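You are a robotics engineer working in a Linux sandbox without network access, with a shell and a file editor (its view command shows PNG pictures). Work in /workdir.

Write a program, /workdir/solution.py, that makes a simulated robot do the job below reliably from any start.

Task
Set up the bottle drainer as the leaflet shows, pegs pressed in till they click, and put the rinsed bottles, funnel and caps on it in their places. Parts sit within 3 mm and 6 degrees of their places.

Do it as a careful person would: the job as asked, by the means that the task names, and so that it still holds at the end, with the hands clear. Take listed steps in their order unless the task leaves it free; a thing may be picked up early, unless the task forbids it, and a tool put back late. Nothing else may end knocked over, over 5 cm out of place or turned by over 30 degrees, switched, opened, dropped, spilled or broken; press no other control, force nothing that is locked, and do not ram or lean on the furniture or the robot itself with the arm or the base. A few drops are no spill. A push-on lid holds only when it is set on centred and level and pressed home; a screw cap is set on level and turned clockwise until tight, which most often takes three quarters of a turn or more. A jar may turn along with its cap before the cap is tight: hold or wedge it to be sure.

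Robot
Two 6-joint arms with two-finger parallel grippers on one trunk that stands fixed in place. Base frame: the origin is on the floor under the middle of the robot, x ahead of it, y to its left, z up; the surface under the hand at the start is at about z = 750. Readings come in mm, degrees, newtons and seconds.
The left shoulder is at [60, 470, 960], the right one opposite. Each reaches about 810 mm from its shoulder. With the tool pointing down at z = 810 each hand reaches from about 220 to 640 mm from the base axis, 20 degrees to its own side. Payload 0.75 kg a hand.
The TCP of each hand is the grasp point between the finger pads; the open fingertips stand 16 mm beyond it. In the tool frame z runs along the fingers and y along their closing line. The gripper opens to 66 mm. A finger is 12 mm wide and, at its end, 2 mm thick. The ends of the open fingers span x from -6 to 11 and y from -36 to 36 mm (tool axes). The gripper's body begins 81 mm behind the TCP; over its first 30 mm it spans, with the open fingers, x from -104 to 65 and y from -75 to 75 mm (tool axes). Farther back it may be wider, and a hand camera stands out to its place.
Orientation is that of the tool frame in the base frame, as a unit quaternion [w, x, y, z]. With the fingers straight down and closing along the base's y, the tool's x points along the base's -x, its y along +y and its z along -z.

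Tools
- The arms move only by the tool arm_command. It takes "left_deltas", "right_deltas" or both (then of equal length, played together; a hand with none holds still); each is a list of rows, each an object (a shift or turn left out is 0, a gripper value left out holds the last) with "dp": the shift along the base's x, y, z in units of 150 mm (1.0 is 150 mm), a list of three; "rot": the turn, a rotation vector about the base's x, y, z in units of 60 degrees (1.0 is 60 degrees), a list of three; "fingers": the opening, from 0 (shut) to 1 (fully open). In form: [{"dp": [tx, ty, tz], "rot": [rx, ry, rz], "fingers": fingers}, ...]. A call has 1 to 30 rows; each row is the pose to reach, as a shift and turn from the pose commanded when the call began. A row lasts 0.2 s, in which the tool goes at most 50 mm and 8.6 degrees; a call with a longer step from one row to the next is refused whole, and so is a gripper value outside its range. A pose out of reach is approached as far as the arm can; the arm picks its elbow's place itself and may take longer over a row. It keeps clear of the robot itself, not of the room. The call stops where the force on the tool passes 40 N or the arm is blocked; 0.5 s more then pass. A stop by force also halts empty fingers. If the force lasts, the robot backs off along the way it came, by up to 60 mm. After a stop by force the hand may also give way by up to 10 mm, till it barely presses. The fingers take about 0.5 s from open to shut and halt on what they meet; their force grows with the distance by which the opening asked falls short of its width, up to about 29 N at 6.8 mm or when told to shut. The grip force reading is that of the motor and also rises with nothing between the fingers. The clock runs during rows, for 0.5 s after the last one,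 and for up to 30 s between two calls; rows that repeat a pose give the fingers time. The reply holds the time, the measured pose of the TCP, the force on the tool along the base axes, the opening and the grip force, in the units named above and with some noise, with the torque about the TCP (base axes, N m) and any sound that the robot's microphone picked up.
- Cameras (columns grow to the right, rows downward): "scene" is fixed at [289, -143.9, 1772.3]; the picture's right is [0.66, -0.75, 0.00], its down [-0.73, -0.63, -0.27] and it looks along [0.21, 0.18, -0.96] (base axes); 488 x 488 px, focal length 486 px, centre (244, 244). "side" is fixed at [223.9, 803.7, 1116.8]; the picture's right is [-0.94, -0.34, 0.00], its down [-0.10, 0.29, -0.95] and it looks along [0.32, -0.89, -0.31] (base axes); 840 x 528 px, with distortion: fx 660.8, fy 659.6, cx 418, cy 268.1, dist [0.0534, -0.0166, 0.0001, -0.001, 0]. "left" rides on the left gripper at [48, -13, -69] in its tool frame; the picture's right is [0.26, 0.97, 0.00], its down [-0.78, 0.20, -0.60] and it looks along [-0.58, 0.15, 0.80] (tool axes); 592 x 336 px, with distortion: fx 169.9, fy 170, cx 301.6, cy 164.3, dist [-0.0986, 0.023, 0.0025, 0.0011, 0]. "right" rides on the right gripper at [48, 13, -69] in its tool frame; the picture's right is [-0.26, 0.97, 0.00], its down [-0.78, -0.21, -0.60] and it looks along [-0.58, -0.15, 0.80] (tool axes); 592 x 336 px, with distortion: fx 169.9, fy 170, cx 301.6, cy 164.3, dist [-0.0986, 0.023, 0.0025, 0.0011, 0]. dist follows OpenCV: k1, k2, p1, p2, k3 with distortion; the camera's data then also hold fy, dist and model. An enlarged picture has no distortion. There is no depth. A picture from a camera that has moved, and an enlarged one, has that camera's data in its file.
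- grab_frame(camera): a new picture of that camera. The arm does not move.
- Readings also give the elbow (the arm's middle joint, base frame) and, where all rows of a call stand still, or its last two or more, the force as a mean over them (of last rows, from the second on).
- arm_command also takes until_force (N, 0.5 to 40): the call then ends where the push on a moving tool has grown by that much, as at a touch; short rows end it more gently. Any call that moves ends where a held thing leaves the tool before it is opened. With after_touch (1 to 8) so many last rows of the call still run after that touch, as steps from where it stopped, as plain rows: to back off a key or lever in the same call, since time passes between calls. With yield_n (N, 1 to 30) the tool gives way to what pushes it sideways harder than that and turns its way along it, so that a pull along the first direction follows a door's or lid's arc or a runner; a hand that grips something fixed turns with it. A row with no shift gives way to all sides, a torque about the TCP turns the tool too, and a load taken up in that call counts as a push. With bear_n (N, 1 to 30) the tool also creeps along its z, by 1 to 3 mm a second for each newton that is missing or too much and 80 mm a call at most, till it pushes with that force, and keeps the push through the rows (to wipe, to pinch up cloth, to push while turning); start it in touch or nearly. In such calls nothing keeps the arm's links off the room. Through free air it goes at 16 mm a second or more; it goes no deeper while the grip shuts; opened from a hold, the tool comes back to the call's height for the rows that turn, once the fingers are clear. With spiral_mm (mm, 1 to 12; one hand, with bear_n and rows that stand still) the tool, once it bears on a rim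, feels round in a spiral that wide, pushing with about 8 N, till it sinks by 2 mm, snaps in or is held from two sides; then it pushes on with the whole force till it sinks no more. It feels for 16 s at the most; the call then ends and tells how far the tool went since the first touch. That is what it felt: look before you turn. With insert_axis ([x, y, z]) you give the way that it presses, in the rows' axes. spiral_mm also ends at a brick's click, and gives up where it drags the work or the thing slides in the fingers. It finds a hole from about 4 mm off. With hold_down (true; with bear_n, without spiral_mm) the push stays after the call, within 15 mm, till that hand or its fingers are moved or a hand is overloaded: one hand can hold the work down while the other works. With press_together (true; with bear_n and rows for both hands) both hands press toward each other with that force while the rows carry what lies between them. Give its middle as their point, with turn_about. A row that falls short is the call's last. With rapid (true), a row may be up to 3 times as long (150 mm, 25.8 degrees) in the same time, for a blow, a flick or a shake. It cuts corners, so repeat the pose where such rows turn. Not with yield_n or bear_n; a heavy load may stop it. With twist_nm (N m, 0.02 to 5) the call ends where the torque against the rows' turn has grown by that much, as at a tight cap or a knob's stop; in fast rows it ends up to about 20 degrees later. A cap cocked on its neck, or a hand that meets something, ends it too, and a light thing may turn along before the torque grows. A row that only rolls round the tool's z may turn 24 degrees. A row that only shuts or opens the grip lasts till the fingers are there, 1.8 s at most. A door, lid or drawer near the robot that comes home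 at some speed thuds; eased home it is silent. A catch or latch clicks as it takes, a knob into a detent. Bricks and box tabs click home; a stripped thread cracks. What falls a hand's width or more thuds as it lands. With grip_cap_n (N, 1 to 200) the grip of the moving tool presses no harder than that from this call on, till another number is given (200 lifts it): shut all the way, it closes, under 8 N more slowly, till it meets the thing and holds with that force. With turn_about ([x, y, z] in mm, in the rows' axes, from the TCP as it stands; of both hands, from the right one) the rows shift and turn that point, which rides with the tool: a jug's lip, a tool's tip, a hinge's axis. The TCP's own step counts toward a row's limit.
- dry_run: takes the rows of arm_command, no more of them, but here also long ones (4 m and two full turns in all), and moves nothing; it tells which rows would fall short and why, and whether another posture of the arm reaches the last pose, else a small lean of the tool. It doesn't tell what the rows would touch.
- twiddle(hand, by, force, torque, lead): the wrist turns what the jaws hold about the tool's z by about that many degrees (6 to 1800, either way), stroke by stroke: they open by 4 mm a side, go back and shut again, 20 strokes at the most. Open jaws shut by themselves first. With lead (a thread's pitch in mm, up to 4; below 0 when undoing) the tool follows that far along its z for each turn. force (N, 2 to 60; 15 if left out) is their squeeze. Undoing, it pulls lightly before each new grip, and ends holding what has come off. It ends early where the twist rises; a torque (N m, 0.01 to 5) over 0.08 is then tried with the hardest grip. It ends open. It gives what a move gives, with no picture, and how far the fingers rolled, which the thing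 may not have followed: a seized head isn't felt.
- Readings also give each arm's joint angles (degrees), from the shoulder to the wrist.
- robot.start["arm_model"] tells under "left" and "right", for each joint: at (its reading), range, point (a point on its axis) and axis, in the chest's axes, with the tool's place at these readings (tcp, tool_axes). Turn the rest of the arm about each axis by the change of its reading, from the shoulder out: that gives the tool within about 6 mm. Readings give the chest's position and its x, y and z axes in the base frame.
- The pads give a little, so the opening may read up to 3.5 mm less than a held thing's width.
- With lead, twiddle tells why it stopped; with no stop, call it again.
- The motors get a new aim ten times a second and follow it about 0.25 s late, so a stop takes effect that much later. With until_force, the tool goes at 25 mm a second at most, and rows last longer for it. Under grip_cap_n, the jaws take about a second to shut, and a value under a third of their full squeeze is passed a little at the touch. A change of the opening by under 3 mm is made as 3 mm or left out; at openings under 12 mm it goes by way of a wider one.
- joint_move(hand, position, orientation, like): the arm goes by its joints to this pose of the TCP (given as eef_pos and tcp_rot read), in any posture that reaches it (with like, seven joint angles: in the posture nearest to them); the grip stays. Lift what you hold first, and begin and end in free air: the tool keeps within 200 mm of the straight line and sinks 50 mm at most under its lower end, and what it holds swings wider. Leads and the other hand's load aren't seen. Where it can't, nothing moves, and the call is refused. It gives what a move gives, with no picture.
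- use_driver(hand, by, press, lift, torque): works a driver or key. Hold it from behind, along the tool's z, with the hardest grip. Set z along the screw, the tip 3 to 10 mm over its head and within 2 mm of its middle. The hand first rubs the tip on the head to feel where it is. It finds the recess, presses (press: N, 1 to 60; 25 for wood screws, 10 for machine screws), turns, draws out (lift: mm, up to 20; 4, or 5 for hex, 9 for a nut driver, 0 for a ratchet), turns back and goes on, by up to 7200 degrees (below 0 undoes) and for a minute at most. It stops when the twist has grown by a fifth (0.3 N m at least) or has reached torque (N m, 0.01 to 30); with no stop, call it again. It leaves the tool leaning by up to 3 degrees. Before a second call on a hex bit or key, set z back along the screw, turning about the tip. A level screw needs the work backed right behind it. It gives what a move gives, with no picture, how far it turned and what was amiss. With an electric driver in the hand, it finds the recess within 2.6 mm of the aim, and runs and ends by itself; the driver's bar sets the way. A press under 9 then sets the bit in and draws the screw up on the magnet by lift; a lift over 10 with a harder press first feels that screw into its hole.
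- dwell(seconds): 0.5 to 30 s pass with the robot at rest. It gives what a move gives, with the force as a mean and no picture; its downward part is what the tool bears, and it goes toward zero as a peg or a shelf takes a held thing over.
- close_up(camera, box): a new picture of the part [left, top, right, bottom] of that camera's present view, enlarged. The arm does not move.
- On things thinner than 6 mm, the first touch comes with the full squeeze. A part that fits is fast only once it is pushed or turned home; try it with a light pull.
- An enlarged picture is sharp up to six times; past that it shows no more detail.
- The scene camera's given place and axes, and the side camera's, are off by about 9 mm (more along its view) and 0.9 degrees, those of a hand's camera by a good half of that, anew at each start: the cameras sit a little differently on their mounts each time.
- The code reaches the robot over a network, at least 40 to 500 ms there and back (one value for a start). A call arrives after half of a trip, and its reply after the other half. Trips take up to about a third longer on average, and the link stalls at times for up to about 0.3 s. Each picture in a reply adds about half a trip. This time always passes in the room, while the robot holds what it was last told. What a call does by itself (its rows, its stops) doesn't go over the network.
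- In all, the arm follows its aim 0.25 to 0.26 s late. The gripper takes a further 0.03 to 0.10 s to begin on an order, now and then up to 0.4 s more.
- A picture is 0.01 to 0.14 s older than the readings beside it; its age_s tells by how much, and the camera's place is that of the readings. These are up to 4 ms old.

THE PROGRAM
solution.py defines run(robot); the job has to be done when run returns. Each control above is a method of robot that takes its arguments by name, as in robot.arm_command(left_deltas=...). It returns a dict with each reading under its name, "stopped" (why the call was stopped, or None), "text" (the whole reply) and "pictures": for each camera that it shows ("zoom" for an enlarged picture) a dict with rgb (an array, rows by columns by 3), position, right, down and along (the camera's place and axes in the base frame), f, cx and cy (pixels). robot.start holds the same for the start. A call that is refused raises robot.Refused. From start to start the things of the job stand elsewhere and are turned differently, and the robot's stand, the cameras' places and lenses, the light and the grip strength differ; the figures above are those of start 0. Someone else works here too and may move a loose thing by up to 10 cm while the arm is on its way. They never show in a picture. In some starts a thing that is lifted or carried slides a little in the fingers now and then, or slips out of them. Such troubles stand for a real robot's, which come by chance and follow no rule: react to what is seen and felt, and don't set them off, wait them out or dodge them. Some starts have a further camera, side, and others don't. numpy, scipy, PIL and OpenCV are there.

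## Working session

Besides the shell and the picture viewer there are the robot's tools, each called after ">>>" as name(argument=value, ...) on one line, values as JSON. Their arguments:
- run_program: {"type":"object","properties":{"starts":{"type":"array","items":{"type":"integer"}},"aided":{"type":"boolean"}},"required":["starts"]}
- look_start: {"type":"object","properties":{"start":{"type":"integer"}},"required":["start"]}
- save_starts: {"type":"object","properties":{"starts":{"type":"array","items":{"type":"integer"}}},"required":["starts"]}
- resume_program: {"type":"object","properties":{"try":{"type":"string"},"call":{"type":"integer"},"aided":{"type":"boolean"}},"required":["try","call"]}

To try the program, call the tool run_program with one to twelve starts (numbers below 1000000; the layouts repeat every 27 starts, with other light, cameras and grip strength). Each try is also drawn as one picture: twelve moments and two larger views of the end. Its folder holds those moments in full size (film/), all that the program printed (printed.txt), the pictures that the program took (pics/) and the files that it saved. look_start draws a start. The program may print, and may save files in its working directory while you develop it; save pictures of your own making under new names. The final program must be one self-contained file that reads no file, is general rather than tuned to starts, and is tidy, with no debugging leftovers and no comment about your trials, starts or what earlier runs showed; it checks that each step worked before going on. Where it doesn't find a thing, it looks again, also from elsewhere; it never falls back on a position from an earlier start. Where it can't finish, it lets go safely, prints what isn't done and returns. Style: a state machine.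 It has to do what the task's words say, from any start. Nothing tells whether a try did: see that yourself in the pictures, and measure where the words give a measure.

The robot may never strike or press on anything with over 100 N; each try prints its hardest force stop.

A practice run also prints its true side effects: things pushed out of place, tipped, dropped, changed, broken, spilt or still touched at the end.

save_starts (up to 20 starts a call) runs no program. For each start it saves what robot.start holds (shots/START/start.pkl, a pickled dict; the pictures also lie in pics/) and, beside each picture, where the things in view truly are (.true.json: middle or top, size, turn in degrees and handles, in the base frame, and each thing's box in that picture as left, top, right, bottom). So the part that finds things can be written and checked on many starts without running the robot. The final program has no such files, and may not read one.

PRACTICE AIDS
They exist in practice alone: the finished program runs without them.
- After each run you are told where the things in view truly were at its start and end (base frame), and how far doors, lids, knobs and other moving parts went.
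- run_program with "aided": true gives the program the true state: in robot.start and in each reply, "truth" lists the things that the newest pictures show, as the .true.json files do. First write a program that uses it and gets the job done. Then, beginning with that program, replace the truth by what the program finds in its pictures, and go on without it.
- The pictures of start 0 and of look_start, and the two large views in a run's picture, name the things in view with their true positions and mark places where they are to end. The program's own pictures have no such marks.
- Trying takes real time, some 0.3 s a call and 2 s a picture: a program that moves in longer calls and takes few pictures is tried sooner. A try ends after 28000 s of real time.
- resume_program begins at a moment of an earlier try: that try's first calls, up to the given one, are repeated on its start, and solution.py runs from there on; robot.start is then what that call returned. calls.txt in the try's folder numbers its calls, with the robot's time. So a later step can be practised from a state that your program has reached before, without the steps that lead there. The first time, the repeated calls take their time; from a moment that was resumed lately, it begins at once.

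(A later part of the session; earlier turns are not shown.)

```bash
cd /workdir; wc -l src/*.py; cat dev/r59.py; cat dev/build.py; cat dev/hooks.py
```

```text
   104 src/a_geometry.py
   209 src/b_shapes.py
   255 src/c_vision.py
   262 src/d_arm.py
   460 src/e_plan.py
   204 src/f_eyes.py
   465 src/g_job.py
  1959 total
from replay import *
L=getlog('021_start59'); j=world(L,484,59); R=j.room; t=j.thing
for a in j.arms: a.q=[c for c in L['calls'] if c['n']<=483 and c['h']==a.name][-1]['q']
print(t.name,at(t.pose)); print([ (at(s.pose).round(1),s.half) for s in R.trays[5:10]])
tray=R.trays[5].pose; print('cap in tray',at(inv(tray)@t.pose))
def desc(g):
    z=g[:3,Z]; p=at(g@shift(1.5,0,16)); return 'tip h%.1f tilt%.0f head%.0f closing dir %.0f'%(p[Z],np.degrees(np.arccos(-z[Z])),np.degrees(np.arctan2(z[Y],z[X])),np.degrees(np.arctan2(g[Y,Y],g[X,Y]))%180)
m,p=R.fetching(j.arms,t); print(m.cost,m.arm.name,desc(inv(tray)@shift(0,0,-2)@t.pose@m.grip),p)
for x,y in ((-85,112),(-83,110),(-80,107),(-77,104),(-85,100),(-85,90),(-70,112),(85,112)):
    t.pose=level(tray@shift(x,y,0),TRAY)
    m,p=R.fetching(j.arms,t); print(x,y,'%.1f'%m.cost,m.arm.name,desc(inv(tray)@shift(0,0,-2)@t.pose@m.grip),p)
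"""python build.py [dev files...] [@RUN:CALL]  -> solution.py"""
import sys,glob,pickle,base64,zlib
src=''.join(open(f).read() for f in sorted(glob.glob('/workdir/src/[a-z]_*.py')))
for f in sys.argv[1:]:
    if f[0]=='@':
        run,call=f[1:].split(':'); L=pickle.load(open(glob.glob(f'/workdir/runs/{run}*')[0]+'/log.pkl','rb'))
        src+=f'\nG.resume=({int(call)},pickle.loads(__import__("zlib").decompress(__import__("base64").b64decode({base64.b64encode(zlib.compress(pickle.dumps(L["states"][int(call)])))!r}))))\n'
    else: src+='\n\n'+open('/workdir/dev/'+f).read()
open('/workdir/solution.py','w').write(src.rstrip()+'\n'); compile(src,'solution.py','exec'); print(len(src.splitlines()),'lines')
# ---- development hooks
import pickle,time,traceback,os
np.set_printoptions(precision=2,suppress=True,linewidth=200)
class G: fits=[]; views=[]; calls=[]; job=None; t=0; n=0; truth={}; resume=None; lines=[]; summary=[]; most=12; loud=False
class Spy:
    def __init__(s,r): s.r=r; s.start=r.start; s.Refused=r.Refused
    def __getattr__(s,name):
        def call(**kw):
            G.n+=1; r=getattr(s.r,name)(**kw); G.t=r.get('time',G.t)
            if r.get('truth'): G.truth=r['truth']
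            if name in('arm_command','joint_move'):
                extra=[l for l in r['text'].split('\n') if not l.startswith(('left','right','time','chest'))]
                if any(extra): say('  reply:',' | '.join(extra))
            else: G.pic=r.get('pictures')
            return r
        return call
def say(*a):
    G.lines.append('[%d %.0f] '%(G.n,G.t)+' '.join(map(str,a)))
    if G.loud or os.environ.get('LOUD'): print(G.lines[-1],flush=True)
_look=Eyes.look
def look(s,camera,*a,**k):
    v=_look(s,camera,*a,**k); v.id=len(G.views)
    G.views.append(dict(n=G.n,camera=camera,jpg=cv2.imencode('.png',v.raw)[1],lens=v.lens,q={h:x.q.copy() for h,x in s.arms.items()},opening={h:x.opening for h,x in s.arms.items()},truth=G.truth,pose=v.pose.copy()))
    return v
Eyes.look=look
_fit=Fit.__init__
def fit(s,views,shape,colour,guess,spread,about=None,reach=6.,squeeze=np.eye(4),floor=0.):
    _fit(s,views,shape,colour,guess,spread,about,reach,squeeze,floor)
    name=[k for k,v in globals().items() if v is shape][0]
    G.fits.append(dict(n=G.n,views=[(v.id,v.pose.copy(),cv2.imencode('.png',np.minimum(v.clear,65535).clip(0).astype(np.uint16))[1],G.job.eyes.white[v.camera].copy()) for v in views],shape=name,colour=colour,guess=guess,spread=spread,about=about,reach=reach,floor=floor,doubts=[v.doubt for v in views],squeeze=squeeze,far=s.last,pose=s.pose,support=s.support,seen=s.seen))
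    say('    fit#%d'%(len(G.fits)-1),name,colour,[v.camera for v in views],'sup %.2f/%d'%(s.support,s.seen),change(guess@shift(shape.middle),s.pose@shift(shape.middle)).round(1))
Fit.__init__=fit
_send=Arm.send
def send(s,path,opening=None,**k):
    a0=s.aim.copy(); _send(s,path,opening,**k)
    G.calls.append(dict(n=G.n,t=G.t,h=s.name,path=np.array(path),a0=a0,aim=s.aim.copy(),q=s.q.copy(),way=s.way.copy(),trim=s.trim.copy(),opening=s.opening,held=s.held and s.held.name,F=s.reply[s.name+'_ft_force'],M=s.reply[s.name+'_wrist_torque'],who=traceback.extract_stack()[-2].name))
Arm.send=send
_settle=Arm.settle
def settle(s,tool,*a,**k):
    n=G.n; _settle(s,tool,*a,**k); say('    settle',s.name,G.n-n,'err',change(tool,s.tool()),'q',s.q.round(0))
Arm.settle=settle
def state_of(j):
    return dict(arms={a.name:{k:getattr(a,k) for k in('errors','mount','aim','way','trim','grip')}|{'held':a.held and a.held.name,'engaged':a.engaged is not None} for a in j.arms},
      deck=j.room.deck,centre=j.room.centre,solids={k:[(s.pose,s.half,s.radius) for s in getattr(j.room,k)] for k in('backdrop','trays')},
      things={t.name:(t.pose,t.seat,t.slot,t.done,t.tries,t.clicked) for t in j.room.things},scene=j.eyes.scene,white=dict(j.eyes.white),thing=j.thing and j.thing.name,arm=j.arm and j.arm.name,
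      extra={k:v for k,v in vars(j).items() if isinstance(v,(np.ndarray,float,int))})
def restore(j,st):
    for a in j.arms:
        d=dict(st['arms'][a.name]); h=d.pop('held'); vars(a).update(d); a.errors=np.r_[a.errors,np.zeros(17-len(a.errors))]; a.held=h and thing(h); a.engaged=thing(st['thing']).shape if a.engaged else None
    j.room.deck=st['deck']; j.room.centre=st['centre']; j.eyes.scene=st['scene']; j.eyes.white=st['white']; vars(j).update(st['extra'])
    for k,v in st['solids'].items(): setattr(j.room,k,[Solid(*s) for s in v])
    for t in j.room.things: t.pose,t.seat,t.slot,t.done,t.tries,t.clicked=st["things"][t.name]
    j.thing=st['thing'] and thing(st['thing']); j.arm=st['arm'] and getattr(j,st['arm'])
STATES={}
def mark(name):
    STATES[G.n]=pickle.loads(pickle.dumps(dict(state_of(G.job),state=name)))
def dump(): pickle.dump(dict(views=G.views,fits=G.fits,calls=G.calls,states=STATES),open('log.pkl','wb'))
def thing(name): return [t for t in G.job.room.things if t.name==name][0]
def desc(g):
    z=g[:3,Z]; p=at(g@shift(1.5,0,6)); return 'h%.0f tilt%.0f head%.0f roll%d'%(p[Z],np.degrees(np.arccos(-z[Z])),np.degrees(np.arctan2(z[Y],z[X])),0 if g[Z,X]<=0 else 180)
def machine(j,stop=None):
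    state=getattr(j,G.resume[1]['state']) if G.resume else j.start
    while state:
        name=state.__name__; mark(name)
        if stop and stop(j,name): break
        if name!='choose': say('==',name,j.thing and j.thing.name,j.arm and j.arm.held and j.arm.name+' '+desc(inv(j.arm.grip)) or '','cpu %.0f'%time.process_time())
        try: state=state()
        except (Trouble,j.left.robot.Refused) as trouble:
            say('TROUBLE',name,j.thing and j.thing.name,trouble); G.summary.append(f'{G.n} {name} {j.thing and j.thing.name}: {trouble}')
            state=j.recover if j.troubles<G.most else None
        if name=='check' and j.thing.seat is not None:
            say('  seat',untwist(inv(j.thing.place)@j.thing.seat),'miss',np.array(j.thing.miss()))
            if not j.thing.done or state==j.straighten: G.summary.append(f'{G.n} redo {j.thing.name} {np.array(j.thing.miss())}')
        if name=='survey': say('  found',' '.join(t.name+str(carry(t.pose,[t.shape.middle])[0].round().astype(int)) if t.pose is not None else t.name+'?' for t in j.room.things if t.seat is None and t.slot is None))
        if name=='calibrate': say('  errors',j.right.errors,j.left.errors,'deck',at(j.room.deck),yaw(j.room.deck))
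def dev(body):
    def run(robot):
        spy=Spy(robot)
        if G.resume:
            G.n=G.resume[0]; spy.start=dict(spy.dwell(seconds=.5)); spy.start['pictures']={c:spy.grab_frame(camera=c)['pictures'][c] for c in('scene','left','right')}
        G.job=Job(spy)
        if G.resume: restore(G.job,G.resume[1])
        try: body(G.job)
        except Exception: traceback.print_exc(file=__import__('sys').stdout); G.summary.append(traceback.format_exc()[-400:])
        finally:
            dump(); open('trace.txt','w').write('\n'.join(G.lines)+'\n')
            print('SUMMARY done %d/18;'%sum(t.done for t in G.job.room.things),' | '.join(G.summary)[:1500])
    return run
_measure=Job.measure
def measure(j,*x):
    r=_measure(j,*x); a=j.arm; say('  measure slide %.1f'%r,'offset',j.offset().round(1),'top',j.offset([0,0,j.thing.shape.top])[:2].round(1),'turn',change(j.tool_for(np.eye(4)),a.tool())[3:].round(1)); return r
Job.measure=measure
_steer=Arm.steer
def steer(s,tool,*a,**k): _steer(s,tool,*a,**k); say('    steer',s.name,'err',change(tool,s.tool()))
Arm.steer=steer
_push=Arm.push
def push(s,aims,point,forces): _push(s,aims,point,forces); say('    push',forces[-1],'offset',G.job.offset(),'F',s.reply[s.name+'_ft_force'])
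Arm.push=push
_close=Arm.close
def close(s,*a,**k):
    r=_close(s,*a,**k); say('    gripped',s.name,s.opening,'N',s.reply[s.name+'_finger_force']); return r
Arm.close=close
_creep=Arm.creep
def creep(s,tool,point,*a,**k):
    n=G.n; e=lambda:change(tool@shift(point),s.tool()@shift(point)); e0=e(); _creep(s,tool,point,*a,**k); say('    creep',G.n-n,e0[:3].round(1),'->',e().round(1))
Arm.creep=creep
_fetching=Room.fetching
def fetching(s,*a):
    m,p=_fetching(s,*a); say('    plan cost %.1f'%m.cost,m.arm.name,desc(m.grip),'passing' if p else ''); return m,p
Room.fetching=fetching
_seated=Eyes.fit_seated
def seated(s,views,t):
    f=_seated(s,views,t); say('    seated',t.name,'sup %.2f/%d'%(f.support,f.seen),untwist(inv(s.room.deck@t.place)@f.pose).round(1)); return f
Eyes.fit_seated=seated
```

```bash
cd /workdir; cat src/e_plan.py
```

```text
# ---------------------------------------------------------------- planning

def clearances(solids, balls):
    """Each ball's distance from the nearest solid, up to 40 mm."""
    gaps = np.full(balls.shape[:-1], 40.0)
    flat, out = balls.reshape(-1, 4), gaps.reshape(-1)
    for solid in solids if len(flat) else ():
        size = np.abs(solid.pose[:3, :3]) @ solid.half + 40
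        near = np.flatnonzero(np.abs(flat[:, Z] - solid.pose[Z, 3]) < size[Z] + flat[:, 3])
        near = near[(np.abs(flat[near, :2] - at(solid.pose)[:2]) < size[:2] + flat[near, 3:]).all(1)]
        out[near] = np.minimum(out[near], solid.distance(flat[near, :3]) - flat[near, 3])
    return gaps


def gap_between(balls, others):
    apart = cdist(balls.reshape(-1, 4)[:, :3], others[:, :3]) - others[:, 3]
    return (apart.min(-1).reshape(balls.shape[:-1]) - balls[..., 3]).min(-1)


def strain(q):
    """A cost of postures that are stretched or near a limit; it soars past one."""
    room = np.nan_to_num(np.minimum(q - LIMITS[:, 0], LIMITS[:, 1] - q), nan=-9)
    cost = ramp(room, np.array([10, 12, 25, 15, 20, 12]), 0) ** 2 * [1, 1, 2, 1, 1, 1] + 4 * np.maximum(-room, 0)
    return np.where((room > -4).all(-1), cost.sum(-1), np.inf)


def crowding(gaps, least, plenty):
    """A cost of narrow gaps; it soars under the least one."""
    cost = 3 * ramp(gaps, plenty, least) ** 2 + 4 * np.maximum(least - gaps, 0)
    return np.where(gaps > least - 4, cost, np.inf)


def rate(arm, ways, opening, solids):
    """The cost of each row of tool poses, from the arm's strain and the hand's room."""
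    q = arm.joints(ways)
    cost = strain(q).max(-1) + np.nan_to_num(np.ptp(q, axis=-2).max(-1) / 60) ** 2
    good = np.isfinite(cost)
    if good.any():
        gaps = clearances(solids, arm.balls(q[good], opening, load=False)).min(-2)
        tips = np.flatnonzero(hand_balls(arm.side, opening)[:, Z] > -10)
        cost[good] += crowding(gaps[:, tips].min(-1), 0, 4) + crowding(np.delete(gaps, tips, -1).min(-1), 2, 14)
    return cost


def grips(shape):
    """Poses of the tool in a thing's frame, with the cost of carrying and of setting the thing so."""
    top, rolls = shape.top, [0, 180]
    if shape.kind == 'peg':
        ideal, setting = 45, np.r_[grid([38, 50], [35, 45, 52, 60, 68], [0], [4]), grid([44], [60, 68], [0], [12.5])]
        carrying = np.r_[grid([top - 14], [0, 25, 45, 65], rolls, [4]), grid([top - 24], [70, 90, 110], rolls, [12.5])]
    elif shape.kind == 'rail':
        ideal, setting, carrying = 25, grid([24], [0, 15, 25, 35, 45], rolls, [9]), np.zeros((0, 4))
    elif shape.kind == 'cap':
        ideal, setting = 25, np.r_[grid([12], [0, 15, 25, 35, 42, 48], rolls, [8]), grid([15.4], [0, 10], rolls, [14])]
        carrying = np.r_[grid([9], [60, 90], rolls, [6]), grid([5], [140, 160, 180], rolls, [12])]
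    elif shape.kind == 'funnel':
        ideal, setting = 30, grid([48, 59], [10, 20, 30, 40, 50, 60, 75], rolls, [7])
        carrying = grid([56], [0, 90], rolls, [7])
    else:
        ideal, setting = 60, grid(top - np.array([14, 26, 45]), [35, 45, 55, 65, 75, 90], rolls, [5])
        carrying = np.r_[grid([36, 48], [70, 90, 110, 125], rolls, [5]), grid([top - 14], [110, 140, 180], rolls, [5]),
                         grid([36, top - 20], [90], rolls, [13.5])]
    height, tilt, roll, depth = np.r_[setting, carrying].T
    poses = shift(np.outer(height, [0, 0, 1])) @ aimed(FACET if shape.kind == 'bottle' else 0, tilt, roll)
    poses = poses @ shift(np.outer(depth, [0, 0, -1]) - [1.5, 0, 0])
    body = hand_balls(1, shape.width + 6)
    gaps = clearances(shape.solids, carry_balls(poses, body[body[:, Z] < -50])).min(-1)
    to_carry = crowding(gaps, 2, 8) + (depth > 10) * 1.5 + (depth > 13) * 3
    to_set = np.where(np.arange(len(poses)) < len(setting), ((tilt - ideal) / 40) ** 2 + roll / 360, np.inf)
    fit = gaps > 2
    return poses[fit], to_carry[fit], to_set[fit]


def attitudes(shape, fallen=False):
    """The ways in which a thing rests on a plane: as it was laid out, or as it may lie after a fall."""
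    if not fallen:
        rests = [spin(Y, -90) if shape.kind == 'bottle' else np.eye(4)]
    elif shape.kind == 'bottle':
        rests = [spin(Y, -90), spin(X, 180), spin(X, 90)]
    else:
        rests = [spin(Y, tilt) for tilt in {'peg': [92], 'funnel': [0, 108], 'cap': [0, 90], 'rail': [0]}[shape.kind]]
    poses = []
    for rest in rests:
        rest = shift(0, 0, -carry_balls(rest, shape.balls).dot([0, 0, 1, -1]).min()) @ rest
        upright = shape.round and abs(rest[Z, Z]) > .99
        poses.append(spin(Z, np.arange(1 if upright else 30) * 12.0) @ rest)
    return np.concatenate(poses)


def roomy(shape):
    """The opening with which the fingers go around a thing."""
    return min(OPEN, shape.width + (10 if shape.kind == 'cap' else 16))


def loose(shape):
    """The opening with which the fingers let a thing go."""
    return shape.width + {'cap': 7, 'bottle': 14, 'drainer': 15}.get(shape.kind, 10)


def hover_height(thing):
    """How far above its place a thing is clear of what it goes on or into."""
    if thing.shape.kind in ('bottle', 'funnel'):
        return thing.base.shape.top - thing.place[Z, 3] + 10
    return {'peg': 17.0, 'rail': 14.0, 'cap': 20.0}[thing.shape.kind]


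def rail_way(side):
    """Poses of the rail from its place, for the arm on one side.

    The corner farthest from the shoulder dips into the trough first. The rail then slides against the trough's end
    and its side, which square it, and is laid flat.
    """
    out = np.array([1, -side, 1])
    corner = out * [16.8, 109.8, 0]
    x, y, z, roll, pitch = np.transpose([(-3, -3, 13, 8, 1.2), (-3, -3, 3.5, 8, 1.2), (-3, 3, 3.5, 8, 1.2),
                                         (-3, 2.5, 3, 8, 0), (3, 1.5, 3, 8, 0), (2.5, 1.5, 2, 0, 0)])
    return shift(corner + out * np.c_[x, y, z]) @ spin(X, side * pitch) @ spin(Y, roll) @ shift(-corner)


STANDOFF, LIFT, HANDOVER_COST = 45.0, 30.0, 2.5
FACET = 5.5                                    # off its wide axis, a bottle has flats that lie well on the pads
LINE_OF_SIGHT = np.array([-.15, 0, .989])      # of a hand's camera past the fingers, in the tool frame
SHOULDER_UP = -np.eye(6)[1]
SPOUT_DROPS = (2.0, 12.0, 24.0, 36.0, 48.0)
Move = namedtuple('Move', 'cost arm grip drop', defaults=(0.0,))     # grip: the tool's pose in the thing's frame


def cheapest(moves):
    return min(moves, key=lambda move: move.cost)


class Room:
    """Where things stand, and what the arms can do there."""

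    def __init__(self, things):
        self.things, self.deck, self.centre, self.trays, self.backdrop = things, None, None, [], []
        self.furniture = [block((100, 1100), (-900, 900), (600, TABLE)), block((-300, 165), (-700, 700), (600, 835))]

    def pose(self, thing, deck=None):
        return thing.pose if thing.seat is None else (self.deck if deck is None else deck) @ thing.seat

    def move(self, correction):
        self.deck = correction @ self.deck
        self.centre = at(self.deck)[:2]
        for solids in (self.trays, self.backdrop):
            solids[:] = [solid.placed(correction) for solid in solids]
        for thing in self.things:
            thing.pose = None if thing.pose is None else correction @ thing.pose

    def add_tray(self, shape, pose):
        x, y = shape.corners.max(0)[:2]
        self.trays += [solid.placed(level(pose, 0)) for solid in open_box(x, y, 4, TABLE, TRAY, TRAY_RIM)]

    def add_backdrop(self, tray):
        """The leaflet behind the drainer and the basket behind the parts tray, as near as they may stand."""
        x, y = self.centre
        front = max([tray[X, 3] + 127] + [thing.pose[X, 3] + 28 for thing in self.things
                                          if thing.shape is CAP and thing.pose is not None])
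        self.backdrop = [block((0, 60), (-170, 340), (0, 290)).placed(shift(x + 118, y, TABLE) @ spin(Y, 22)),
                         block((front, front + 350), (y - 450, y - 165), (TABLE, TABLE + 85))]

    def stands(self):
        """The trays and the drainer."""
        drainer = [] if self.deck is None else open_box(98, 128, 3, TABLE - DECK, 0, 5)
        return self.trays + [solid.placed(self.deck) for solid in drainer]

    def solids(self, *leaving_out):
        return self.furniture + self.backdrop + self.stands() + [
            solid.placed(self.pose(thing)) for thing in self.things
            if thing not in leaving_out and self.pose(thing) is not None for solid in thing.shape.solids]

    def floor(self, point):
        """The height of the table, tray or deck under a point."""
        heights = np.array([TABLE, TRAY, DECK])
        probes = np.c_[np.tile(point[:2], (3, 1)), heights - 1.5, np.zeros(3)]
        return heights[clearances(self.stands(), probes) < 0].max(initial=TABLE)

    def allot(self, thing):
        """Gives a place the one of the like loose parts that stands most in the open."""
        alike = [other for other in self.things
                 if other.shape is thing.shape and other.colour == thing.colour and other.seat is None]
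        found = [other for other in alike if other.pose is not None]
        if found:
            best = max(found, key=lambda other: other.pose[Y, 3] if thing.shape is CAP else other.slot or -999)
            for key in ('pose', 'slot'):
                vars(thing)[key], vars(best)[key] = vars(best)[key], vars(thing)[key]

    def takes(self, arm, thing, poses, where=None):
        """For each grip, the best way to take a thing from where it is, or from elsewhere; retries differ."""
        poses = thing.shape.turns @ poses[:, None]
        tools = (self.pose(thing) if where is None else where) @ poses
        ways = [tools @ shift(0, 0, -STANDOFF), tools @ shift(0, 0, -18), tools, shift(0, 0, LIFT) @ tools]
        cost = rate(arm, np.stack(ways, 2), roomy(thing.shape), self.solids(thing))
        closing = np.concatenate([hand_balls(arm.side, opening)
                                  for opening in np.linspace(thing.shape.width, roomy(thing.shape), 4)])
        rims = clearances(self.stands(), carry_balls(tools, closing[closing[:, Z] > 0])).min(-1)
        cost += 30 * ramp(rims, .3, -1)
        cost += np.random.default_rng(thing.tries).random(cost.shape) * np.clip(thing.tries - 1, 0, 2)
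        return [Move(row.min(), arm, turned_grips[row.argmin()]) for turned_grips, row in zip(poses, cost)]

    def sets(self, arm, thing, poses):
        """For each grip, the best way to set a thing in its place."""
        poses, solids, moves = thing.shape.turns @ poses[:, None], self.solids(thing), []
        for drop in SPOUT_DROPS if thing.shape is FUNNEL else (0.0,):
            place = shift(0, 0, drop) @ self.deck @ thing.place
            ways = [shift(0, 0, height) @ place @ poses for height in np.linspace(0, hover_height(thing) - drop, 4)]
            ways += [place @ poses @ shift(0, 0, -back) for back in (STANDOFF / 2, STANDOFF)]
            ways += [place @ rail_way(arm.side)[-2] @ poses] if thing.shape is RAIL else []
            cost = rate(arm, np.stack(ways, 2), loose(thing.shape), solids) + drop / 12
            moves.append([Move(row.min(), arm, turned_grips[row.argmin()], drop)
                          for turned_grips, row in zip(poses, cost)])
        return [cheapest(choices) for choices in zip(*moves)]

    def final_grips(self, arm, thing):
        """The grips with which an arm can set a thing, the best first."""
        poses, to_carry, to_set = grips(thing.shape)
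        fit = np.isfinite(to_set)
        moves = [Move(move.cost + cost, arm, pose) for move, pose, cost
                 in zip(self.sets(arm, thing, poses[fit]), poses[fit], (to_carry + to_set)[fit])]
        return sorted((move for move in moves if np.isfinite(move.cost)), key=lambda move: move.cost)

    def fetching(self, arms, thing):
        """The best way to take a thing, and whether it has to change hands then."""
        poses, to_carry, _ = grips(thing.shape)
        finals = {arm: self.final_grips(arm, thing) for arm in arms}
        direct, passed = [Move(np.inf, None, None)], [Move(np.inf, None, None)]
        for arm, moves in finals.items():
            takes = self.takes(arm, thing, np.array([move.grip for move in moves])) if moves else []
            direct += [take._replace(cost=take.cost + move.cost) for take, move in zip(takes, moves)]
        for giver, taker in (arms, arms[::-1]):
            if finals[taker] and finals[taker][0].cost + HANDOVER_COST < cheapest(direct).cost:
                takes = [take._replace(cost=take.cost + cost)
                         for take, cost in zip(self.takes(giver, thing, poses), to_carry)]
                for take in sorted(takes, key=lambda take: take.cost)[:24]:
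                    if take.cost + finals[taker][0].cost + HANDOVER_COST < cheapest(direct + passed).cost:
                        second = (finals[taker] if thing.shape is FUNNEL
                                  else second_grips(thing.shape, take, finals[taker]))[0]
                        passed.append(take._replace(cost=take.cost + HANDOVER_COST + second.cost))
        best = cheapest(direct + passed)
        if not np.isfinite(best.cost):
            raise Trouble(f'no hand can bring the {thing.name} to its place')
        return best, best.cost < cheapest(direct).cost

    def relay(self, thing, first, seconds):
        """Where on the table, in front of the drainer, one hand leaves a thing for the other: the tool's pose."""
        choices = []
        for y in np.arange(-80, 81, 20):
            where = level(self.deck @ shift(-142, y, 0), TABLE)
            if clearances(self.solids(thing)[1:], carry_balls(where, thing.shape.balls)).min() > 10:
                leave = self.takes(first.arm, thing, first.grip[None], where)[0]
                take = cheapest(self.takes(seconds[0].arm, thing, np.array([move.grip for move in seconds]), where))
                choices.append(Move(leave.cost + take.cost, first.arm, where @ leave.grip))
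        if not choices or not np.isfinite(cheapest(choices).cost):
            raise Trouble(f'there is no spot to leave the {thing.name} for the other hand')
        return cheapest(choices).grip

    def aside(self, arm):
        """The tool's pose for laying what it holds on a free spot, as level as the hand can."""
        shape, solids = arm.held.shape, self.solids(arm.held)
        spots = grid(self.centre[X] + np.arange(-150, 61, 21), self.centre[Y] + np.arange(-380, 341, 24), [0])
        spots[:, Z] = [self.floor(spot) for spot in spots]
        spots = spots[spots[:, Z] < DECK]
        rests = np.r_[spin(Z, np.arange(0, 360, 15)) @ attitudes(shape, True)[0], attitudes(shape, True)[::2]]
        rolls = shape.turns[::max(1, len(shape.turns) // 12)]
        turned_tools = (rests[:, None] @ rolls).reshape(-1, 4, 4) @ inv(arm.grip)
        for swing in (0, 15, -15, 35, -35, 60, -60):
            tools = turned_tools @ spin(Y, swing)
            balls = carry_balls(tools @ arm.grip, shape.balls)
            anchors = np.c_[balls[..., :2].mean(1), (balls[..., Z] - balls[..., 3]).min(1) - 1]
            tools = (shift(spots[:, None] - anchors) @ tools).reshape(-1, 4, 4)
            cost = strain(arm.joints(tools)) + 2 * tools[:, Z, Z] + np.random.default_rng(0).random(len(tools))
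            tools = tools[np.argsort(cost)[:1500]]
            balls = carry_balls(shift(0, 0, 12) @ tools @ arm.grip, shape.balls[::3])
            tools = tools[clearances(solids, balls).min(-1) > 11.5][:200]
            ways = np.stack([tools, shift(0, 0, LIFT) @ tools, tools @ shift(0, 0, -STANDOFF)], 1)
            cost = rate(arm, ways, loose(shape), solids) if len(tools) else [np.inf]
            if min(cost) < 6:
                return tools[np.argmin(cost)]
        raise Trouble(f'there is no spot to put the {arm.held.name} down')

    def onward_grips(self, thing, first):
        """The ways in which the other hand can take a thing over and then set it, the best first."""
        return second_grips(thing.shape, first, self.final_grips(first.arm.partner, thing))[:8]

    def meeting(self, thing, first, seconds):
        """Where in the air one hand gives a thing to the other: its pose, and the taker's grip."""
        middle = shift(-thing.shape.middle)
        attitudes = twist(np.c_[np.zeros((2500, 3)), Rotation.random(2500, 1).as_rotvec(degrees=True)])
        points = grid([270, 340, 410], [-90, 0, 90], [1010, 1080])
        poses = (shift(points)[:, None] @ attitudes @ middle).reshape(-1, 4, 4)
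        giving = first.arm.joints(poses @ first.grip)
        cost = strain(giving) + np.abs(giving - first.arm.q).max(-1) / 150 + (poses[:, Z, 3] - 1000) / 200
        poses, cost, solids = poses[np.isfinite(cost)], cost[np.isfinite(cost)], self.solids(thing)
        backs = shift(np.outer([0, STANDOFF, 2 * STANDOFF], [0, 0, -1]))
        for second in seconds:
            ways = [move.arm.joints((poses @ move.grip)[:, None] @ backs) for move in (first, second)]
            total = cost + second.cost + sum(strain(q).max(-1) + np.ptp(q, axis=1).max(-1) / 50 for q in ways)
            for k in np.argsort(total)[:min(60, np.isfinite(total).sum())]:
                hands = [move.arm.balls(q[k], OPEN, load=False) for move, q in zip((first, second), ways)]
                hands.append(carry_balls(poses[k], thing.shape.balls))
                if (min(clearances(solids, balls).min() for balls in hands) > 35
                        and gap_between(hands[0][0, -9:], hands[1][0, -9:]) > 30):
                    return poses[k], second.grip
        raise Trouble(f'the hands cannot meet to pass the {thing.name}')


def second_grips(shape, first, moves):
    """The ways in which a second hand can grip what the first one holds, the best first."""
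    backs = shift(np.outer([0, 20, STANDOFF], [0, 0, -1]))
    holding = carry_balls(first.grip, hand_balls(first.arm.side, shape.width))
    leaving = carry_balls(first.grip @ backs, hand_balls(first.arm.side, loose(shape))).reshape(-1, 4)
    found = []
    for move in moves[:24]:
        poses = shape.turns @ move.grip
        coming = carry_balls(poses[:, None] @ backs, hand_balls(move.arm.side, roomy(shape)))
        gripping = carry_balls(poses, hand_balls(move.arm.side, shape.width))
        gaps = np.minimum(gap_between(coming, holding).min(-1), gap_between(gripping, leaving))
        found += [Move(move.cost + cost, move.arm, pose) for pose, cost in zip(poses, crowding(gaps, 2, 12))]
    return sorted(found, key=lambda move: move.cost)


def exits(arm, q):
    """Costs and waypoints of getting clear from a posture: by the shoulder, straight up or straight back."""
    tool, steps = arm.tool(q), [(lift, q + lift * SHOULDER_UP) for lift in (4, 8, 13, 19, 27)]
    for far in (50, 100):
        postures = arm.joints(np.array([shift(0, 0, far) @ tool, tool @ shift(0, 0, -far)]))
        steps += [(far / 3, step) for step in postures if strain(step) < 4 and np.abs(step - q).max() < 30]
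    return [(0, [])] + [(cost, [step]) for cost, step in steps]


def ways_over(arm, goal):
    """Lists of waypoints that get clear at either end, the plainest first."""
    ways = [(a + b + max(a, b) / 2, first + last) for a, first in exits(arm, arm.q) for b, last in exits(arm, goal)]
    return [waypoints for _, waypoints in sorted(ways, key=lambda way: way[0])]


def ways_round(arm, goal):
    """Lists of waypoints on which some joints move before the others."""
    start, chance = arm.q, np.random.default_rng(0)
    for _ in range(120):
        via = start + chance.integers(2, size=6) * (goal - start) + chance.normal(0, [12, 12, 15, 9, 9, 0])
        yield [start + 8 * SHOULDER_UP] * chance.integers(2) + [np.clip(via + 15 * SHOULDER_UP, *LIMITS.T)]


def route(room, arm, goal, opening=None):
    """Waypoints to some joint angles, and the room to spare on them."""
    solids, others = room.solids(arm.held), arm.partner.balls()

    def spare(waypoints):
        corners = [arm.q] + waypoints + [goal]
        q = np.concatenate([np.linspace(a, b, 2 + int(np.abs(b - a).max() / 2)) for a, b in zip(corners, corners[1:])])
        balls = arm.balls(q, max(arm.opening, opening or 0))
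        gaps = clearances(solids, balls).min(-1)
        gaps[::3] = np.minimum(gaps[::3], gap_between(balls[::3, ::3], others[::3]) - 10)
        gone = np.r_[0, np.cumsum(norm(np.diff(at(arm.tool(q)), axis=0)))]
        needed = np.minimum(25, np.minimum(gaps[0] - 3 + .2 * gone, gaps[-1] - 3 + .2 * (gone[-1] - gone)))
        return (gaps - needed).min() - 50 * (gaps.min() < min(gaps[0], 0) - 3)

    best, most = [], -np.inf
    for ways in (ways_over, ways_round):
        for waypoints in ways(arm, goal):
            best, most = max((best, most), (waypoints, spare(waypoints)), key=lambda way: way[1])
            if most >= 0:
                break
        if most > -8 or most < -45 and not arm.partner.held:
            break
    return [q for q in best for _ in range(2)], most


def lookouts(room, arm, target, distances, lowest):
    """Postures in which a hand's camera sees a point past the fingers, and the lines of sight."""
    attitudes = aimed(*grid(np.arange(-180, 180, 20), np.arange(0, 91, 15), np.arange(-180, 180, 30)).T)
    sight = attitudes[:, :3, :3] @ LINE_OF_SIGHT
    steep = -sight[:, Z] > np.sin(np.radians(lowest))
    attitudes, sight = attitudes[steep], sight[steep]
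    eyes = np.concatenate([shift(target - far * sight) @ attitudes for far in distances])
    q, sight = arm.joints(eyes @ shift(-at(arm.mount))), np.tile(sight, (len(distances), 1))
    good = strain(q) < 1.2
    good[good] = clearances(room.solids(), arm.balls(q[good], OPEN)[:, ::2]).min(-1) > 38
    return q[good], sight[good]


def in_sight(arm, q, points):
    """For each posture, the share of some points that a hand's camera has in its picture, clear of the fingers."""
    local = carry(inv(arm.camera(q)), points)
    fingers = carry_balls(inv(arm.mount), hand_balls(arm.side, OPEN))
    fingers = fingers[fingers[:, Z] > 25]
    far = norm(fingers[:, :3])
    cosines = local / norm(local)[..., None] @ (fingers[:, :3] / far[:, None]).T
    hidden = (cosines > np.cos(np.arcsin(fingers[:, 3] / far) + .03)).any(-1)
    return ((np.abs(local[..., :2]) < local[..., Z:] * [1.4, .88]).all(-1) & ~hidden).mean(-1)


def outposts(room, worker, ways, points):
    """Postures, the best first, from which the idle hand sees the points that go with each of a worker's poses."""
    watcher, postures, every = worker.partner, worker.joints(ways), points.reshape(-1, 3)
    target = (at(room.deck) + 2 * every.mean(0)) / 3
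    q, sight = lookouts(room, watcher, target, (300, 370, 440), 24)
    toward = target - at(watcher.camera())
    if 250 < norm(toward) < 480:
        q, sight = np.r_[[watcher.q], q], np.r_[[toward / norm(toward)], sight]
    own, far = every.mean(0) - at(worker.camera(postures[0])), np.abs(q - watcher.q).max(1)
    corners = carry(room.deck, grid([-98, 0, 98], [-128, 0, 128], [0]))
    cost = (strain(q) + 2.5 * (sight @ own / norm(own)) ** 2 + 6 * (sight[:, Z] + .6) ** 2
            + norm(at(watcher.camera(q)) - target) / 200 + np.minimum(far, 8 + far / 10) / 10
            - 8 * in_sight(watcher, q, every) - 3 * in_sight(watcher, q, corners))
    q, cost = q[np.argsort(cost)[:600]], np.sort(cost)[:600]
    hands, lenses, solids = worker.balls(postures, load=False)[:, ::2], at(watcher.camera(q)), room.solids()
    for hand, marks in zip(hands, points):
        lines = marks[:, None] + np.linspace(.08, .6, 14)[:, None] * (lenses[:, None] - marks)[:, :, None]
        lines = np.concatenate([lines, np.zeros(lines.shape[:-1] + (1,))], -1)
        blocked = np.minimum(clearances(solids, lines).min(-1), gap_between(lines, hand)) < 3
        cost += 5 * blocked.mean(1) / len(ways)
    q = q[np.argsort(cost)[:200]]
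    return q[gap_between(watcher.balls(q, OPEN)[:, ::2], np.r_[hands.reshape(-1, 4), worker.balls()]) > 45]


def overlooks(room, arm, spot, slant):
    """Postures, the best first, from which a hand's camera sees all round a spot of the table, at some slant."""
    target = np.r_[spot[:2], DECK + 40]
    q, sight = lookouts(room, arm, target, (280, 340, 400), 30)
    corners = target + grid([-100, 0, 100], [-130, 0, 130], [-40, 90])
    return q[np.argsort(strain(q) + 6 * norm(sight - slant) ** 2 - 8 * in_sight(arm, q, corners))]


def telling_postures(arm, q, deck, count):
    """Those among some postures whose pictures of the deck tell most about an arm's errors."""
    loose_errors = ARM_FREEDOM * np.r_[np.ones(12), 10, 10, 1, 1, 1]
    seen = np.array([inv(arm.camera(q, arm.errors + step)) @ deck for step in .01 * np.diag(loose_errors)])
    slopes = np.moveaxis(untwist(inv(inv(arm.camera(q)) @ deck) @ seen), 0, -1) / .01
    news = np.einsum('nia,nib,i->nab', slopes, slopes, np.array([.4, .4, .6, .15, .15, .08]) ** -2.)
    known, chosen, last = np.eye(len(loose_errors)), [], arm.q
    for _ in range(count):
        gain = np.linalg.slogdet(known + news)[1] - np.abs(q - last).max(1) / 150
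        known, last = known + news[gain.argmax()], q[gain.argmax()]
        chosen.append(last)
    ordered = [arm.q]
    while chosen:
        ordered.append(chosen.pop(int(np.argmin([np.abs(p - ordered[-1]).max() for p in chosen]))))
    return ordered[1:]


def fit_errors(arms, sightings, deck):
    """Fits the arms' errors and the deck's pose to the deck as their cameras saw it."""
    def unpack(values):
        errors = dict(zip(arms, values[3:].reshape(len(arms), -1) * ARM_FREEDOM))
        return errors, deck @ twist([20 * values[0], 20 * values[1], 0, 0, 0, 2 * values[2]])

    def misses(values):
        errors, pose = unpack(values)
        return np.concatenate([values] + [weight @ untwist(inv(arm.camera(q, errors[arm]) @ seen) @ pose)
                                          for arm, q, seen, weight in sightings])
    start = np.concatenate([np.zeros(3)] + [arm.errors / ARM_FREEDOM for arm in arms])
    result = least_squares(misses, start, loss='soft_l1', f_scale=2, max_nfev=25, xtol=1e-4)
    errors, pose = unpack(result.x)
    for arm in arms:
        arm.errors = errors[arm]
    return pose, np.abs(result.fun[len(start):].reshape(-1, 6)).max(1)
```

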